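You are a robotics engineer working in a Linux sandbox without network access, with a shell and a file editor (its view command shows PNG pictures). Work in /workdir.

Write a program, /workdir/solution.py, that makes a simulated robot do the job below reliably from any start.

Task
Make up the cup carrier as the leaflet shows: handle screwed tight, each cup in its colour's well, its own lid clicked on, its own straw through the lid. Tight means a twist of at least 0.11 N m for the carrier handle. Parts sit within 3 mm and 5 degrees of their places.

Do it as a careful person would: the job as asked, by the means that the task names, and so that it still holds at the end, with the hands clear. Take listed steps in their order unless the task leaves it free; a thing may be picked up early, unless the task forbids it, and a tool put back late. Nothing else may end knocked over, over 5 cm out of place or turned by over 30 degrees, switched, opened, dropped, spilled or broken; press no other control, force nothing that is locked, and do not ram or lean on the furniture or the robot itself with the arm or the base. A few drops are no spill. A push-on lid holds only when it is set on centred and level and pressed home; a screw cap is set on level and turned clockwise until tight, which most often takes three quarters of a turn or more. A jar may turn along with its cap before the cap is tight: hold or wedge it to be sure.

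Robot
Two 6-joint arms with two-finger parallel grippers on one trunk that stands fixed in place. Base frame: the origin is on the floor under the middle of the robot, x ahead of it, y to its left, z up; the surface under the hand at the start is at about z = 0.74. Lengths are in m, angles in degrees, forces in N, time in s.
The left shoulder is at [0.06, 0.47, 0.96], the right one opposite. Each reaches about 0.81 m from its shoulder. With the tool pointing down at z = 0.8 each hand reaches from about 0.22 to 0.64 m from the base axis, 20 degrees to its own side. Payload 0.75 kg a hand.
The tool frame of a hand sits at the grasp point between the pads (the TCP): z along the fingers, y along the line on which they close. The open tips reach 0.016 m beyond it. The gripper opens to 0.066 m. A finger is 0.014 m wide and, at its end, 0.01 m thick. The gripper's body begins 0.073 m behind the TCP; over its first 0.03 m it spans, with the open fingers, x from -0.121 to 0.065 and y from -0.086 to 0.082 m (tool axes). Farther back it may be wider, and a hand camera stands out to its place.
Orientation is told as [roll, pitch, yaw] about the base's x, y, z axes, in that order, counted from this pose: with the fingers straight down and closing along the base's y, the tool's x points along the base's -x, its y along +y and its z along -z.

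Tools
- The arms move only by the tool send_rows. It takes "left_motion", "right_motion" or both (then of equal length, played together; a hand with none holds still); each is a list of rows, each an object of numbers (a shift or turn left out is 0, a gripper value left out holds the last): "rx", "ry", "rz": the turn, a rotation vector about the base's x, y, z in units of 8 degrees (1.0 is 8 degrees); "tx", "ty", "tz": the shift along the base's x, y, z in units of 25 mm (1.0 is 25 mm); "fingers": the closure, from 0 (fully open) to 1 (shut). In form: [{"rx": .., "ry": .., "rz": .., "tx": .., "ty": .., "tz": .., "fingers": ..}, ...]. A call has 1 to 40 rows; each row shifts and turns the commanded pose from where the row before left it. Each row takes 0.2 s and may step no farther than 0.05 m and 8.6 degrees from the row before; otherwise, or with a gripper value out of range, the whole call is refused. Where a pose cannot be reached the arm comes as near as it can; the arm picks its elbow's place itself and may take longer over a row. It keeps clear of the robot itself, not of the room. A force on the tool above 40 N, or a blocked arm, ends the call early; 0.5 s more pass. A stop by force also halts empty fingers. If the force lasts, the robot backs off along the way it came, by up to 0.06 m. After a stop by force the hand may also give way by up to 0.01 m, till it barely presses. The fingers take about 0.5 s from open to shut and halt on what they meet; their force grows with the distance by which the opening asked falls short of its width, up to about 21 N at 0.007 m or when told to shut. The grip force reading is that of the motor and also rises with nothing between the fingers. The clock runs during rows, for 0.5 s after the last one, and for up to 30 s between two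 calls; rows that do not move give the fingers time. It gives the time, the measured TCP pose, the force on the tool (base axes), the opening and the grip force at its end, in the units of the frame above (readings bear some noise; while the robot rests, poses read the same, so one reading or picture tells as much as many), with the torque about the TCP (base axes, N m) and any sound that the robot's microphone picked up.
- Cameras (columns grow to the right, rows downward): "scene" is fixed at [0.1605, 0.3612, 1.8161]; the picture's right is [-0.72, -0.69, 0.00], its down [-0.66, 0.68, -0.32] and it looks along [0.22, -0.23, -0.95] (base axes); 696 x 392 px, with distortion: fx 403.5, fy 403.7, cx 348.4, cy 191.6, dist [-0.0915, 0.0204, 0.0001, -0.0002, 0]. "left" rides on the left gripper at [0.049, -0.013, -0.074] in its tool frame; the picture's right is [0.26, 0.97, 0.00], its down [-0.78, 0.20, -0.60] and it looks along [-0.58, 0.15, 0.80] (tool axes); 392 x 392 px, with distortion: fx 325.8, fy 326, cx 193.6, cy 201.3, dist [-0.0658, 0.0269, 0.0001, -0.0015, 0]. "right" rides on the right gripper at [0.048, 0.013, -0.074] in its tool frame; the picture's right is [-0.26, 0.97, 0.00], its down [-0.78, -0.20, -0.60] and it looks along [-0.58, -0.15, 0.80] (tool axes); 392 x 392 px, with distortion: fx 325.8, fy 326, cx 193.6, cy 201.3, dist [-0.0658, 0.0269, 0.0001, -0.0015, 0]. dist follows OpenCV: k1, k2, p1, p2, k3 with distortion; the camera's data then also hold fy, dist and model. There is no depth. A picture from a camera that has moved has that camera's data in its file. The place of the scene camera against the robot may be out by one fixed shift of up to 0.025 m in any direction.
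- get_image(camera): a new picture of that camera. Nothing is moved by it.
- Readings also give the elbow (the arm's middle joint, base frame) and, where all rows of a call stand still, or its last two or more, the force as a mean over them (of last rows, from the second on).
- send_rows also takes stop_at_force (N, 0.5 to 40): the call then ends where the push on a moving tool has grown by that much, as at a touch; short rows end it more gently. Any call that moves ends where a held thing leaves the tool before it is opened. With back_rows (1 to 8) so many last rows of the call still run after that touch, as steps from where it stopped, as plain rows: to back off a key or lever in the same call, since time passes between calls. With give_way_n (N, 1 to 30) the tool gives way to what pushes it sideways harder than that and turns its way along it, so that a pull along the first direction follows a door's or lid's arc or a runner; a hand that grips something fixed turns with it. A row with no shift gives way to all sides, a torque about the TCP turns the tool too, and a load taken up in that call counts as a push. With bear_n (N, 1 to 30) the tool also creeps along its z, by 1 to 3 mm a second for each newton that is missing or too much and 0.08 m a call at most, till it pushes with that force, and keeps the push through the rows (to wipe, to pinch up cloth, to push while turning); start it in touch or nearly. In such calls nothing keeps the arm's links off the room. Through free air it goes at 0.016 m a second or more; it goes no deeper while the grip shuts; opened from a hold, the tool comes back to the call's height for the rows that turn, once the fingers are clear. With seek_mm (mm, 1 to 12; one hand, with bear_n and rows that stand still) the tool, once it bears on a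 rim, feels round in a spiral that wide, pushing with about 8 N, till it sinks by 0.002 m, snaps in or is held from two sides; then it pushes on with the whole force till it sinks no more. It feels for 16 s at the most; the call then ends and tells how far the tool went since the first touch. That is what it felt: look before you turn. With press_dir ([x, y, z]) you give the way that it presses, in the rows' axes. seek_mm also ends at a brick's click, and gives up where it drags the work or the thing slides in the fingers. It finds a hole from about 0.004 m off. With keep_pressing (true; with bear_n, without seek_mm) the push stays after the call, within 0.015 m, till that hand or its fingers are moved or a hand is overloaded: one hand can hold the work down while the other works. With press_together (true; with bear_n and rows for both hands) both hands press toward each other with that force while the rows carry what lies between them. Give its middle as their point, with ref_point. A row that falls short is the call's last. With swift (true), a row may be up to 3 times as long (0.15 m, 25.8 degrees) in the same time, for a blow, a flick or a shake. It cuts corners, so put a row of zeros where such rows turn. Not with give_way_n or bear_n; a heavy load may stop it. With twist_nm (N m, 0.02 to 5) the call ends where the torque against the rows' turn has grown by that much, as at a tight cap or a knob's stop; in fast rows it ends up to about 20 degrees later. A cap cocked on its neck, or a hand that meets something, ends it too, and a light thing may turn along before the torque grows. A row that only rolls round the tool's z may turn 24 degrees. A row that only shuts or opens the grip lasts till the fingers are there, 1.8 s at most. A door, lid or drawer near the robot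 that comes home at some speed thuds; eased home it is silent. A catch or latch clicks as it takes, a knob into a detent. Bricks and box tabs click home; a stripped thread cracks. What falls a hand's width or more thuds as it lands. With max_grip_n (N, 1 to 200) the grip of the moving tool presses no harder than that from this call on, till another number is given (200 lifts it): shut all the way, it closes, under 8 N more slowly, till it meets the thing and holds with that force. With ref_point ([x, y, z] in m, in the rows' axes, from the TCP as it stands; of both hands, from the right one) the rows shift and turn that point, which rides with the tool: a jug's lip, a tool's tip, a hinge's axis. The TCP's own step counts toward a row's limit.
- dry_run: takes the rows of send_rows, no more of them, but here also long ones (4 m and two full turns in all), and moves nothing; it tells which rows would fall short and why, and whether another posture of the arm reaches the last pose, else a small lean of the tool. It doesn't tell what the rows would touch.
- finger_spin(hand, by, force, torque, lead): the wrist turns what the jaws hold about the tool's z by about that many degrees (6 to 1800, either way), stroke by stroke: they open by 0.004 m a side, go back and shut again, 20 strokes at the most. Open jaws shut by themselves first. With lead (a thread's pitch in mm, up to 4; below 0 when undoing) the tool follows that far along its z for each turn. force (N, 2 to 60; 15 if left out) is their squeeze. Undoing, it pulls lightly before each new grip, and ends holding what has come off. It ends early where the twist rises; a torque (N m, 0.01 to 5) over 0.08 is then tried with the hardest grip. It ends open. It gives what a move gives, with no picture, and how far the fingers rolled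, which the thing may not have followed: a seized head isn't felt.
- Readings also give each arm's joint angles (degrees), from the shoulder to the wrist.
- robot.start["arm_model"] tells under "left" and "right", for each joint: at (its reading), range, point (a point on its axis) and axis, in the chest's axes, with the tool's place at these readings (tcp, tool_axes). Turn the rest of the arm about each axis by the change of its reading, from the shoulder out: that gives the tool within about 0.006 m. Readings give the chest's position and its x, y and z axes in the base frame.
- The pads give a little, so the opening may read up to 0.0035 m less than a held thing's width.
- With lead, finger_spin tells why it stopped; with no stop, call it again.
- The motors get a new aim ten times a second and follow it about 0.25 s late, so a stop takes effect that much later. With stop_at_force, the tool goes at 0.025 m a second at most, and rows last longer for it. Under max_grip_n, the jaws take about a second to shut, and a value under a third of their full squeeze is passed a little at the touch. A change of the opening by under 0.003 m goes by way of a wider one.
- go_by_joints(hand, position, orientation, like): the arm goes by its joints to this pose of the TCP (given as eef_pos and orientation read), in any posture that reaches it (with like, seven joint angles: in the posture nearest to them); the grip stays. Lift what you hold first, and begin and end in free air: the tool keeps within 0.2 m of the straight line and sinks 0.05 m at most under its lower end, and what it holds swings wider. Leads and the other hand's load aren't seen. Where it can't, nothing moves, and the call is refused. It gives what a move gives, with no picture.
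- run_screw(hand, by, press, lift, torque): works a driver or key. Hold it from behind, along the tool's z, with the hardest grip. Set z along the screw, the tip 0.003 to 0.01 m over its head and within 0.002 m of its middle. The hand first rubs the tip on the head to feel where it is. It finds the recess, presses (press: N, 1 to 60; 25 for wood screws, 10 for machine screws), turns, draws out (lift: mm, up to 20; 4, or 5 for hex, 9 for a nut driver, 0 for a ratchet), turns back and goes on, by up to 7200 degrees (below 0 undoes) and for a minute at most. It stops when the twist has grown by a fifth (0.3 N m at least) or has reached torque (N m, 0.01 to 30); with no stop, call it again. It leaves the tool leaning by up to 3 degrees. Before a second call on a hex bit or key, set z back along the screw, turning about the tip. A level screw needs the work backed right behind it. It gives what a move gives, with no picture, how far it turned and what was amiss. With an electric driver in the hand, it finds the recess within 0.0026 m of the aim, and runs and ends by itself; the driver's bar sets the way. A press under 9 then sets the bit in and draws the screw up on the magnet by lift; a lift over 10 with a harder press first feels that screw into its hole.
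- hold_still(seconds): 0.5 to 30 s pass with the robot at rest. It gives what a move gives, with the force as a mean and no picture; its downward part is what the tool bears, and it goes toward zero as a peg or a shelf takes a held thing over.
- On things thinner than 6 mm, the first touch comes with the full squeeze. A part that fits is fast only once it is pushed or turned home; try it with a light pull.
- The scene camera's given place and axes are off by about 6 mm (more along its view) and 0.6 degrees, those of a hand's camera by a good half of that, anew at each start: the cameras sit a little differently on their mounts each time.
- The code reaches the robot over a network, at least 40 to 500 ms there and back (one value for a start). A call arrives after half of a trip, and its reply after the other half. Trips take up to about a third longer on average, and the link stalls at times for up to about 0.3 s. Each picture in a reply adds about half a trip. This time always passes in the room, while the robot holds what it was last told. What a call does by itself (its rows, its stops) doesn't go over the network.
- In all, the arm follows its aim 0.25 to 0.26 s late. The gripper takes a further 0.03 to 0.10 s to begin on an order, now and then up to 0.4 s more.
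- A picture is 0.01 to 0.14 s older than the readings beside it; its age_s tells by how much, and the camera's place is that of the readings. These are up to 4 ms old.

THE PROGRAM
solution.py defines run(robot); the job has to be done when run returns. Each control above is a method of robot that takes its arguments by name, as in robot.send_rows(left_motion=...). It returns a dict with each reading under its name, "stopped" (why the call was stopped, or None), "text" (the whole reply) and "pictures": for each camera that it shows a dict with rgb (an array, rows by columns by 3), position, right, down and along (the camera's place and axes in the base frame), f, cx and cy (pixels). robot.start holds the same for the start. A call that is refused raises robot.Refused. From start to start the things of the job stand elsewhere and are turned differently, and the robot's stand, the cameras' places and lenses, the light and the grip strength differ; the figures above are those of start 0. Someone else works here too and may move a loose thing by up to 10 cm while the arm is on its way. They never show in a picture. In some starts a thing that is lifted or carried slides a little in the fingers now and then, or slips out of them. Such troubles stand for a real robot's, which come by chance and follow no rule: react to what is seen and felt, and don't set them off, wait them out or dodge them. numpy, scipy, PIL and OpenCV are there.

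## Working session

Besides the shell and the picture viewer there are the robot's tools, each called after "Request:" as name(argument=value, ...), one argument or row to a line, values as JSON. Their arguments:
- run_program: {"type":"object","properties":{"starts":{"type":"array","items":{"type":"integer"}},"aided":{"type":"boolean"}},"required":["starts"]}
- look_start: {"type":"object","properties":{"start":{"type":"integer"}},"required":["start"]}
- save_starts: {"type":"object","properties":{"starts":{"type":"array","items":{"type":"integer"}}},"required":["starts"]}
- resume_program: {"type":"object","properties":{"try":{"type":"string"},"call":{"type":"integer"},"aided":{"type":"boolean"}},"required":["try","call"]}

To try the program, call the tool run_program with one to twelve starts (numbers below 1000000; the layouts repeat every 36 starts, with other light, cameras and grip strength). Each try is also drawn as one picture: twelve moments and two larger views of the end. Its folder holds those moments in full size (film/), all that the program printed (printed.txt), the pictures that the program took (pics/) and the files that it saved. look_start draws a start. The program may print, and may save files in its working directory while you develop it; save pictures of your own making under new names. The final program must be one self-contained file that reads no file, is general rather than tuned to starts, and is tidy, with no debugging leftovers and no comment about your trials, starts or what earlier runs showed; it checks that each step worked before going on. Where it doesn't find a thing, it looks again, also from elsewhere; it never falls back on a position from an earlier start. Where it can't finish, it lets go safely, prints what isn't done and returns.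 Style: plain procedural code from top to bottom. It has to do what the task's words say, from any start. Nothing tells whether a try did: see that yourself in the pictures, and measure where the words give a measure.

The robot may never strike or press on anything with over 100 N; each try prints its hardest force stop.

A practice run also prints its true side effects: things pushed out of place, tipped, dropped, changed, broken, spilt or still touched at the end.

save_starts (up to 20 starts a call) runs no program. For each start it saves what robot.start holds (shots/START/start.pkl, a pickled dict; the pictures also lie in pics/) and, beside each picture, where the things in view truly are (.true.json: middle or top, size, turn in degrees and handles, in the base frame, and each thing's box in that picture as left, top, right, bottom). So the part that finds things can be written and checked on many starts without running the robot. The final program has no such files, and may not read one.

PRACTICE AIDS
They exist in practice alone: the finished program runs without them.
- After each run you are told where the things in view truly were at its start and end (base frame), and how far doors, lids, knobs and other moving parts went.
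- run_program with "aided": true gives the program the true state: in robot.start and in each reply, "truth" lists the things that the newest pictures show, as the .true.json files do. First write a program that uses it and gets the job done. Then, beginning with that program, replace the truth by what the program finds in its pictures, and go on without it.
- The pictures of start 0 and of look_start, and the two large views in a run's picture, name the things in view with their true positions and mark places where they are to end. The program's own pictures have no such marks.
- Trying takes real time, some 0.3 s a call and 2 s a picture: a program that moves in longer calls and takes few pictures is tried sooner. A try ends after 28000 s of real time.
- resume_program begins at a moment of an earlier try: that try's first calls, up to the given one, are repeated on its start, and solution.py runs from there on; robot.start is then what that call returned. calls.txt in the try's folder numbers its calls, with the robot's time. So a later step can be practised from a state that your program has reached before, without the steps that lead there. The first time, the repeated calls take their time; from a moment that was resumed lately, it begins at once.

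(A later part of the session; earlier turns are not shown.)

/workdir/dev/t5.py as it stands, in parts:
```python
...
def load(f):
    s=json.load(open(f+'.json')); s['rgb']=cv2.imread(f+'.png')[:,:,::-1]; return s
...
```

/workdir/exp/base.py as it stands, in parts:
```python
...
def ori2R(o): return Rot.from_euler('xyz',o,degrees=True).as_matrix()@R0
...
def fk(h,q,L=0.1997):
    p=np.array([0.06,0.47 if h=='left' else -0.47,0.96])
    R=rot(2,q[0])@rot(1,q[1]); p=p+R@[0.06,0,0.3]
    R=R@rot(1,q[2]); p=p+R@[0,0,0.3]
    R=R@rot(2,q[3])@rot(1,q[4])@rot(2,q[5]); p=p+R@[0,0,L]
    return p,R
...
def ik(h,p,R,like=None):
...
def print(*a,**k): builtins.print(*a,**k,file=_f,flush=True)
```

View /workdir/v/a.png

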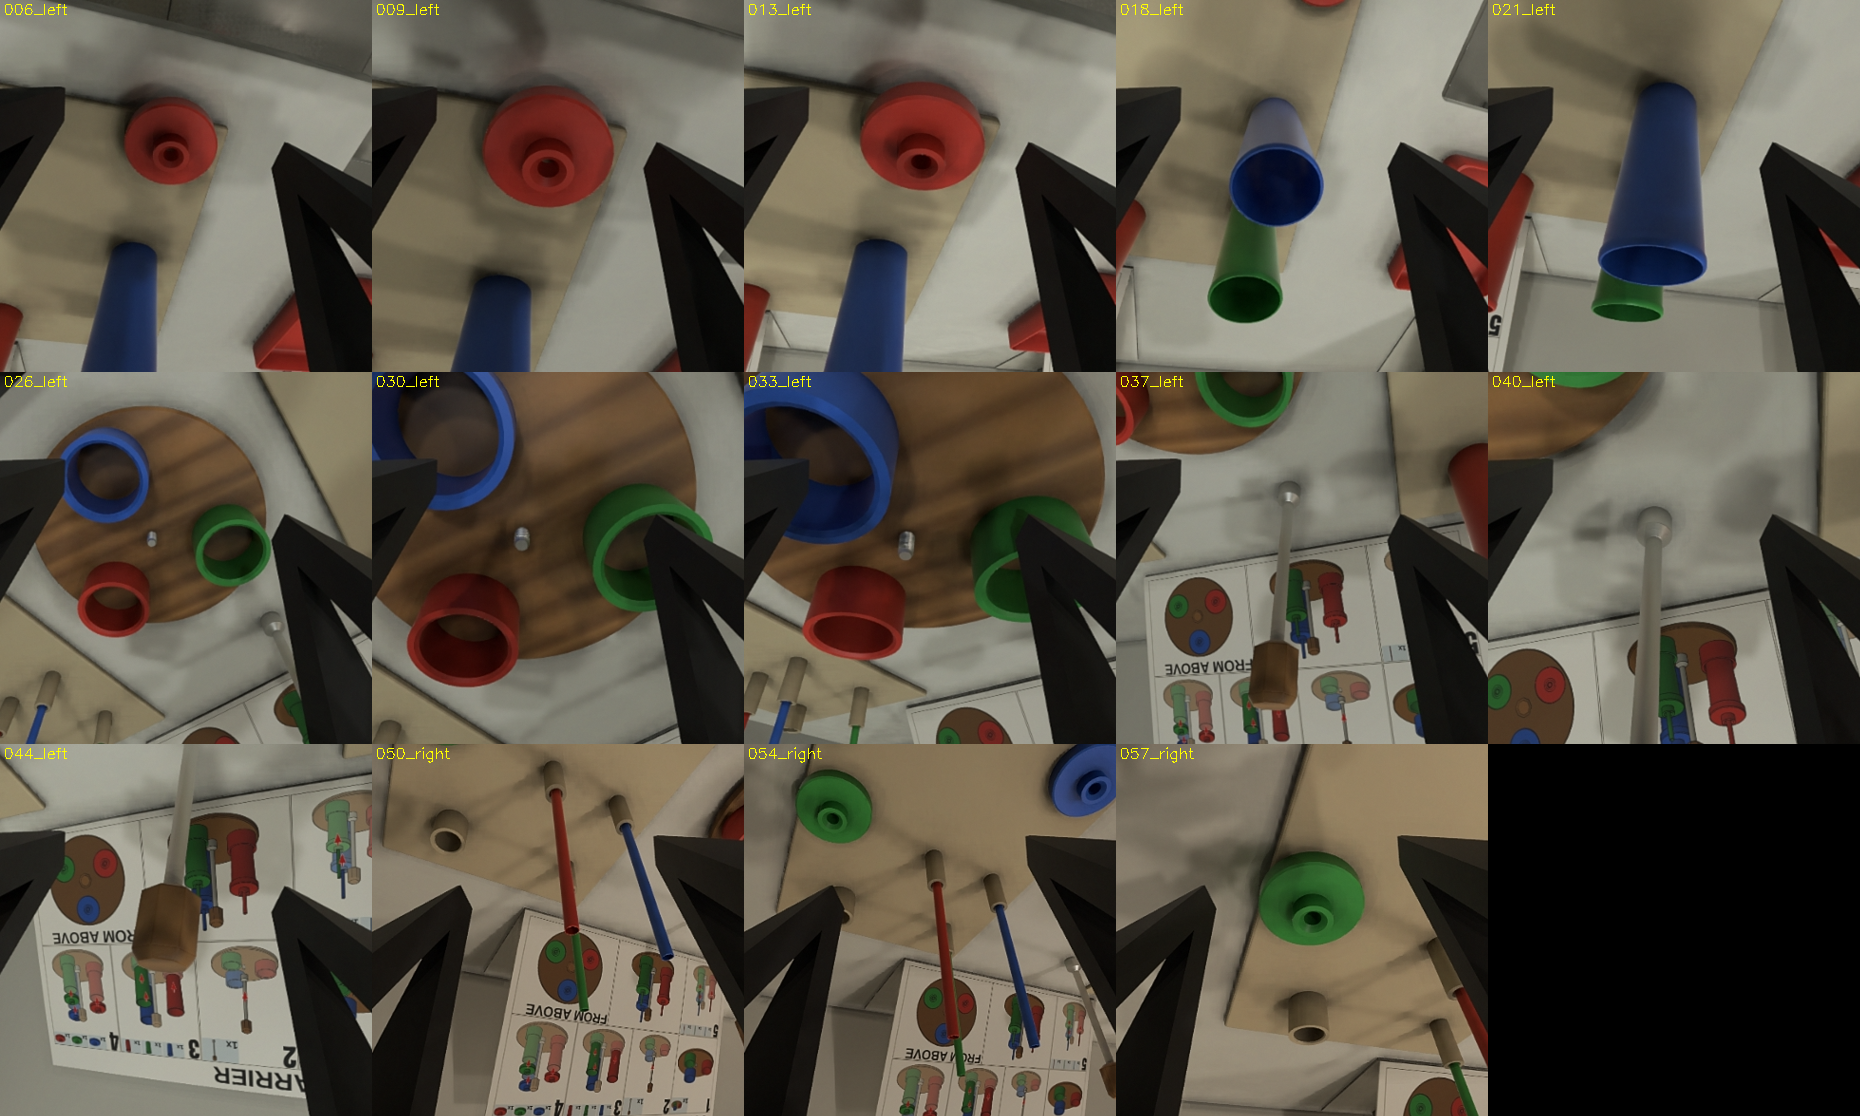

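```bash
cd /workdir; python3 - <<'E'
import json,glob,pickle
import numpy as np
np.set_printoptions(precision=3,suppress=True,linewidth=180)
rows=[]
for s in range(40):
    T={}
    for c in ('scene','left','right'):
        d=json.load(open(f'shots/{s}/pics/000_{c}.true.json'))
        for t in d['things']: T[(t['name'],tuple(t['centre']))]=t
    g=lambda n:[t for t in T.values() if t['name']==n]
    car=g('cup carrier')[0]; lf=g('carrier leaflet'); cb=g('cup board'); tr=g('scrap tray'); st=g('cup straw'); lb=g('lid board')
    stp=pickle.load(open(f'shots/{s}/start.pkl','rb'))
    if s<36: print(s,car['foot_top_z'][0],'LF',[(t['centre'][:2],t['yaw'],t['size'][:2]) for t in lf],'CB',[(t['centre'][:2],t['yaw']) for t in cb],'tray',[(t['centre'][:2],t['yaw']) for t in tr],'st',[t['centre'][:2] for t in st][:1],[t['yaw'] for t in lb])
print(stp.keys()); print(stp['chest position'])
print({k:v for k,v in stp['pictures']['left'].items() if k!='rgb'})
E
python3 - <<'E'
import sys; sys.path.insert(0,'/workdir/dev')
from vis0 import *
np.set_printoptions(precision=2,suppress=True,linewidth=180)
for run in ('005_start7','005_start26','007_start3','008_start3'):
    try: log=pickle.load(open(f'/workdir/runs/{run}/log.pkl','rb'))
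    except Exception as e: print(e); continue
    print(run,[ (n) for n,k,r in log if n not in('send_rows','get_image')],len(log))
E
cat exp/e5.py
```

```text
0 0.74 LF [([0.716, 0.167], -89.0, [0.42, 0.193])] CB [([0.425, 0.395], -90.0)] tray [] st [[0.435, -0.13]] [-90.0]
1 0.74 LF [([0.768, -0.016], -89.0, [0.42, 0.193])] CB [([0.482, 0.24], -92.0)] tray [] st [[0.485, -0.28]] [-90.0]
2 0.74 LF [] CB [([0.53, 0.316], -87.0)] tray [] st [[0.535, -0.23]] [-90.0]
3 0.74 LF [([0.708, 0.133], -90.0, [0.42, 0.193])] CB [([0.43, 0.392], -89.0)] tray [] st [[0.431, -0.129]] [-91.0]
4 0.74 LF [([0.707, 0.109], -92.0, [0.42, 0.193])] CB [([0.425, 0.395], -90.0)] tray [] st [[0.435, -0.13]] [-90.0]
5 0.74 LF [] CB [([0.45, 0.403], -89.0)] tray [] st [[0.485, -0.13]] [-90.0]
6 0.74 LF [] CB [([0.482, 0.245], -90.0)] tray [] st [[0.485, -0.28]] [-90.0]
7 0.74 LF [([0.662, 0.078], -93.0, [0.42, 0.193])] CB [([0.362, 0.378], -96.0)] tray [] st [[0.384, -0.179]] [-91.0]
8 0.74 LF [] CB [([0.476, 0.343], -89.0)] tray [] st [[0.485, -0.18]] [-90.0]
9 0.74 LF [] CB [] tray [([0.535, 0.561], -90.0)] st [[0.485, -0.28]] [-90.0]
10 0.74 LF [] CB [([0.506, 0.342], -88.0)] tray [] st [[0.535, -0.18]] []
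11 0.74 LF [([0.766, 0.204], -91.0, [0.42, 0.193])] CB [([0.473, 0.501], -92.0)] tray [] st [[0.49, -0.025]] [-91.0]
12 0.74 LF [([0.761, 0.215], -90.0, [0.42, 0.193])] CB [([0.486, 0.485], -89.0)] tray [] st [[0.49, -0.025]] [-91.0]
13 0.74 LF [] CB [([0.482, 0.344], -88.0)] tray [] st [[0.491, -0.177]] [-91.0]
14 0.74 LF [] CB [] tray [([0.585, 0.61], -90.0)] st [[0.539, -0.229]] [-86.0]
15 0.74 LF [([0.712, 0.196], -88.0, [0.42, 0.193])] CB [([0.408, 0.456], -87.0)] tray [] st [[0.434, -0.069]] [-89.0]
16 0.74 LF [([0.767, 0.007], -89.0, [0.42, 0.193])] CB [([0.472, 0.248], -97.0)] tray [] st [[0.486, -0.278]] [-96.0]
17 0.74 LF [] CB [([0.525, 0.345], -90.0)] tray [] st [[0.535, -0.18]] [-90.0]
18 0.74 LF [([0.695, 0.169], -91.0, [0.42, 0.193])] CB [([0.417, 0.443], -91.0)] tray [] st [[0.426, -0.074]] [-92.0]
19 0.74 LF [] CB [([0.478, 0.26], -89.0)] tray [] st [[0.485, -0.28]] [-90.0]
20 0.74 LF [] CB [([0.473, 0.353], -90.0)] tray [] st [[0.488, -0.175]] [-92.0]
21 0.74 LF [] CB [] tray [([0.535, 0.56], -90.0)] st [[0.485, -0.28]] [-90.0]
22 0.74 LF [([0.712, 0.015], -90.0, [0.42, 0.193])] CB [([0.43, 0.281], -90.0)] tray [] st [[0.435, -0.23]] [-90.0]
23 0.74 LF [] CB [([0.462, 0.232], -94.0)] tray [] st [[0.489, -0.267]] [-88.0]
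24 0.74 LF [] CB [([0.471, 0.345], -89.0)] tray [] st [[0.485, -0.18]] [-90.0]
25 0.74 LF [([0.711, 0.216], -93.0, [0.42, 0.193])] CB [([0.412, 0.448], -92.0)] tray [] st [[0.435, -0.08]] [-90.0]
26 0.74 LF [([0.717, 0.169], -89.0, [0.42, 0.193])] CB [([0.412, 0.412], -83.0)] tray [] st [[0.435, -0.13]] [-90.0]
27 0.74 LF [] CB [([0.475, 0.395], -90.0)] tray [] st [[0.492, -0.118]] []
28 0.74 LF [] CB [] tray [] st [[0.485, -0.18]] []
29 0.74 LF [] CB [] tray [] st [[0.485, -0.08]] [-90.0]
30 0.74 LF [([0.763, 0.194], -89.0, [0.42, 0.193])] CB [([0.463, 0.345], -83.0)] tray [] st [[0.485, -0.18]] [-90.0]
31 0.74 LF [([0.708, -0.007], -90.0, [0.42, 0.193])] CB [([0.428, 0.298], -90.0)] tray [] st [[0.435, -0.23]] [-90.0]
32 0.74 LF [] CB [([0.479, 0.246], -87.0)] tray [] st [[0.485, -0.28]] [-90.0]
33 0.74 LF [] CB [] tray [] st [[0.492, -0.12]] [-88.0]
34 0.74 LF [] CB [([0.475, 0.245], -90.0)] tray [] st [[0.48, -0.268]] [-92.0]
35 0.74 LF [] CB [] tray [([0.535, 0.61], -90.0)] st [[0.485, -0.23]] []
dict_keys(['stopped', 'text', 'time_s', 'left_eef_pos', 'left_orientation', 'left_contact_force', 'left_torque', 'left_finger_gap', 'left_grasp_force', 'left_joint angles', 'left_elbow', 'right_eef_pos', 'right_orientation', 'right_contact_force', 'right_torque', 'right_finger_gap', 'right_grasp_force', 'right_joint angles', 'right_elbow', 'chest position', 'chest axes', 'pictures', 'arm_model'])
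[0.0, 0.0, 0.9601]
{'position': array([0.252, 0.173, 1.152]), 'right': array([-0.253,  0.967,  0.013]), 'down': array([0.782, 0.197, 0.592]), 'along': array([ 0.57 ,  0.16 , -0.806]), 'f': 325.8, 'cx': 193.6, 'cy': 201.3, 'fy': 326.0, 'dist': array([-0.066,  0.027,  0.   , -0.002,  0.   ]), 'model': 'radial', 'age_s': 0.025}
005_start7 ['start', 'hold_still', 'hold_still', 'hold_still', 'hold_still', 'hold_still', 'hold_still', 'hold_still', 'hold_still', 'hold_still', 'hold_still', 'hold_still', 'hold_still', 'hold_still', 'hold_still', 'hold_still', 'hold_still', 'hold_still', 'hold_still', 'hold_still', 'hold_still', 'hold_still', 'hold_still', 'hold_still', 'hold_still', 'hold_still', 'hold_still', 'hold_still', 'hold_still', 'hold_still', 'hold_still', 'hold_still', 'hold_still'] 102
005_start26 ['start', 'hold_still', 'hold_still', 'hold_still', 'hold_still', 'hold_still', 'hold_still', 'hold_still', 'hold_still', 'hold_still', 'hold_still', 'hold_still', 'hold_still', 'hold_still', 'hold_still', 'hold_still', 'hold_still', 'hold_still', 'hold_still', 'hold_still', 'hold_still', 'hold_still', 'hold_still', 'hold_still', 'hold_still', 'hold_still', 'hold_still', 'hold_still', 'hold_still', 'hold_still', 'hold_still', 'hold_still', 'hold_still'] 102
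007_start3 ['start', 'hold_still'] 97
008_start3 ['start', 'go_by_joints', 'hold_still', 'hold_still'] 62
def stepq(robot,h,q,n=1,**k):
    r=call(robot,'send_rows',**{h+'_motion':rows_to(h,*fk(h,q),n)},**k); show(h,r,q); return r
def show(h,r,q,tag='Q'):
    m=ik(h,r[h+'_eef_pos'],ori2R(r[h+'_orientation']))
    print(tag,np.degrees(q-m).round(2),np.degrees(m).round(2),r[h+'_contact_force'],r[h+'_torque'])
def run(robot):
    np.set_printoptions(linewidth=200,suppress=True)
    init(robot); h='left'
    p,R=np.array([0.40,0.2,1.0]),toolR(-40,15,0)
    r=call(robot,'go_by_joints',hand=h,position=list(p),orientation=R2ori(R)); CMD[h]=(p,R); q=ik(h,p,R); show(h,r,q,'QJ')
    for s,n in ((1,6),(-1,12),(1,10)):
        for i in range(n):
            q=q+D(0.25)*s*np.array([1,1,-1,1,1,1]); stepq(robot,h,q)
    r=call(robot,'hold_still',seconds=3); show(h,r,q,'QH')
    r=call(robot,'hold_still',seconds=10); show(h,r,q,'QH')
    r=call(robot,'send_rows',left_motion=[dict(fingers=0.5)]*2); show(h,r,q,'QF')
    r=call(robot,'send_rows',left_motion=[dict(fingers=1)]*2); show(h,r,q,'QF')
    r=call(robot,'send_rows',left_motion=[dict(fingers=1)]*2); show(h,r,q,'QF')
    for s in (1,-1,1,-1):
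        q=q+D(4)*s*np.array([1,1,-1,1,1,1]); stepq(robot,h,q,4)
    for s in (1,-1,1,-1):
        q=q+D(4)*s*np.array([1,-1,-1,1,1,1]); stepq(robot,h,q,2)
    q=ik(h,[0.33,0.33,0.80],toolR(-30,0,0)); r=goq(robot,left=q); show(h,r,q,'QG')
    r=call(robot,'send_rows',left_motion=[dict(tz=-0.2)]*16,stop_at_force=8); print('Q',r['stopped'],r['left_eef_pos'],r['left_contact_force'])
    for i in range(2):
        r=call(robot,'send_rows',left_motion=[dict(tz=0)]); print('Q',r['stopped'],r['left_eef_pos'],r['left_contact_force'])
    for i in range(5):
        r=call(robot,'send_rows',left_motion=[dict(tz=-0.2)]); print('Q',r['stopped'],r['left_eef_pos'],r['left_orientation'],r['left_contact_force'])
    for i in range(10):
        r=call(robot,'send_rows',left_motion=[dict(tz=0.2)]); print('Q',r['stopped'],r['left_eef_pos'],r['left_orientation'],r['left_contact_force'])
    save()
```

```bash
cd /workdir; python3 - <<'E'
import sys; sys.path.insert(0,'/workdir/dev')
from vis0 import *
np.set_printoptions(precision=2,suppress=True,linewidth=180)
log=pickle.load(open(f'/workdir/runs/008_start3/log.pkl','rb'))
h='left'
def J(q):
    p,R=fk(h,q); o=[]
    for v in np.eye(6):
        a,B=fk(h,q+v*1e-6); o.append(np.r_[(a-p),Rot.from_matrix(B@R.T).as_rotvec()]/1e-6)
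    return np.array(o).T
L=[];Tq=[]
for n,k,r in log[1:]:
    if n=='go_by_joints': p=np.array(k['position']); R=ori2R(k['orientation']); print(r['text'][:300])
    elif n=='send_rows':
        if 'stop_at_force' in k: break
        for row in k['left_motion']:
            p=p+np.array([row.get(a,0) for a in('tx','ty','tz')])*.025; R=Rot.from_rotvec(np.array([row.get(a,0) for a in('rx','ry','rz')])*8,degrees=True).as_matrix()@R
    q=ik(h,r[h+'_eef_pos'],ori2R(r[h+'_orientation'])); c=ik(h,p,R)
    tau=J(q).T@np.r_[r[h+'_contact_force'],r[h+'_torque']]
    L.append(c-q); Tq.append(tau)
L=np.array(L);Tq=np.array(Tq)
for j in range(6):
    A=np.c_[L[:,j],np.ones(len(L))]; c=np.linalg.lstsq(A,Tq[:,j],rcond=None)[0]
    print(j,'k',c[0].round(1),'zero at deg',np.degrees(-c[1]/c[0]).round(2),'res',np.std(A@c-Tq[:,j]).round(3),'tau range',Tq[:,j].min().round(2),Tq[:,j].max().round(2))
for i in range(0,len(L),3): print(np.degrees(L[i]),Tq[i])
print(log[0][2]['pictures']['left']['position'].tolist(),log[0][2]['pictures']['left']['right'].tolist(),log[0][2]['left_eef_pos'],log[0][2]['left_orientation'])
print(log[5][2]['text'])
E
```

```text
time_s: 1.6
left_eef_pos: [0.3996, 0.2, 0.9872]
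left_orientation: [-0.1, -13.1, -39.7]
left_contact_force: [7.9, -6.6, 1.6]
left_torque: [0.16, 0.12, -0.04]
left_finger_gap: 0.0659
left_grasp_force: 0.0
left_joint angles: [38.3, 7.2, 0.0, 96.0, 0.5, 63.7, -1.6]
left_elbow: [0.1369, 0.4109, 1.2536]
r
0 k -8.8 zero at deg 0.01 res 0.191 tau range -0.49 0.41
1 k -6.0 zero at deg 2.17 res 0.677 tau range -1.33 1.91
2 k -248.7 zero at deg -0.42 res 0.99 tau range -3.11 2.99
3 k -20.6 zero at deg -0.02 res 0.084 tau range -0.33 0.22
4 k 173.0 zero at deg -0.06 res 0.861 tau range -1.97 1.61
5 k 0.2 zero at deg 1.5 res 0.045 tau range -0.07 0.07
[ 0.05 -1.57 -0.12 -0.04 -0.21  0.35] [-0.15 -0.22 -3.05  0.   -1.88  0.05]
[-0.04 -0.77 -0.73  0.36 -0.04 -0.06] [-0.49  0.97  2.08 -0.33  0.85 -0.05]
[ 0.2  -0.11 -1.    0.19  0.28  0.29] [-0.05  0.49  2.76 -0.15  1.53 -0.04]
[-0.16 -0.85 -0.19 -0.3  -0.26 -0.18] [ 0.27 -0.33 -1.72  0.2  -0.87  0.05]
[-0.23 -1.46 -0.21 -0.17 -0.13 -0.35] [-0.09  0.14 -2.99  0.02 -1.97  0.02]
[-0.21 -1.63 -0.05 -0.06 -0.38 -0.07] [-0.07 -0.09 -2.69  0.04 -1.64  0.04]
[-0.24 -1.75  0.25 -0.12 -0.49  0.04] [ 0.09  0.04 -2.91  0.08 -1.85  0.07]
[ 0.03 -0.9  -0.7   0.48  0.23 -0.19] [-0.11  0.48  0.52 -0.11 -0.05 -0.03]
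[ 0.24 -0.21 -1.01  0.1   0.21  0.28] [ 0.16  0.81  2.92 -0.03  1.47 -0.07]
[-0.03 -0.18 -1.04  0.44  0.29 -0.27] [ 0.06  0.88  2.9  -0.04  1.44 -0.05]
[ 0.04 -0.3  -0.58  0.2   0.12 -0.08] [ 0.41 -0.05  1.19  0.09  0.76 -0.04]
[ 0.03 -0.34 -0.49  0.19 -0.12 -0.09] [-0.16 -0.44  0.74 -0.14  0.54 -0.02]
[ 0.03 -0.39 -0.69  0.27 -0.09  0.01] [ 0.05  0.62  2.3  -0.15  1.28 -0.03]
[ 0.09 -0.25 -0.07 -0.41 -0.1   0.04] [-0.07 -1.17 -1.32  0.08 -0.22  0.03]
[ 0.31 -0.08  0.26 -0.19 -0.57  0.27] [-0.05 -1.06 -0.77  0.06  0.08  0.05]
[0.266, 0.1496, 1.1748] [-0.2535, 0.9673, 0.0125] [0.314, 0.1627, 1.0999] [0.7, 0.5, -0.1]
time_s: 5.1
left_eef_pos: [0.4046, 0.2083, 0.9884]
left_orientation: [0.7, -12.8, -40.3]
left_contact_force: [-3.5, 1.9, -3.2]
left_torque: [-0.21, -0.08, 0.03]
left_finger_gap: 0.0659
left_grasp_force: 0.1
left_joint angles: [37.3, 7.1, 0.0, 95.8, -0.1, 64.3, -3.0]
left_elbow: [0.1385, 0.4093, 1.2459]
right_eef_pos: [0.3451, -0.069, 1.0146]
right_orientation: [-1.0, 0.7, 0.3]
right_contact_force: [-3.8, -5.3, -1.6]
right_torque: [0.17, -0.03, -0.03]
right_finger_gap: 0.0658
right_grasp_force: 0.1
right_joint angles: [54.6, 28.8, 0.0, 57.3, 0.0, 95.1, 54.2]
right_elbow: [0.1758, -0.3115, 1.1913]
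left joints allow a turn about the tool's z of: [170.0, -170.0]
chest position: [-0.0001, 0.0002, 0.96]
chest axes: [[1.0, 0.0, 0.0], [0.0, 1.0, 0.0], [0.0, 0.0, 1.0]]
```

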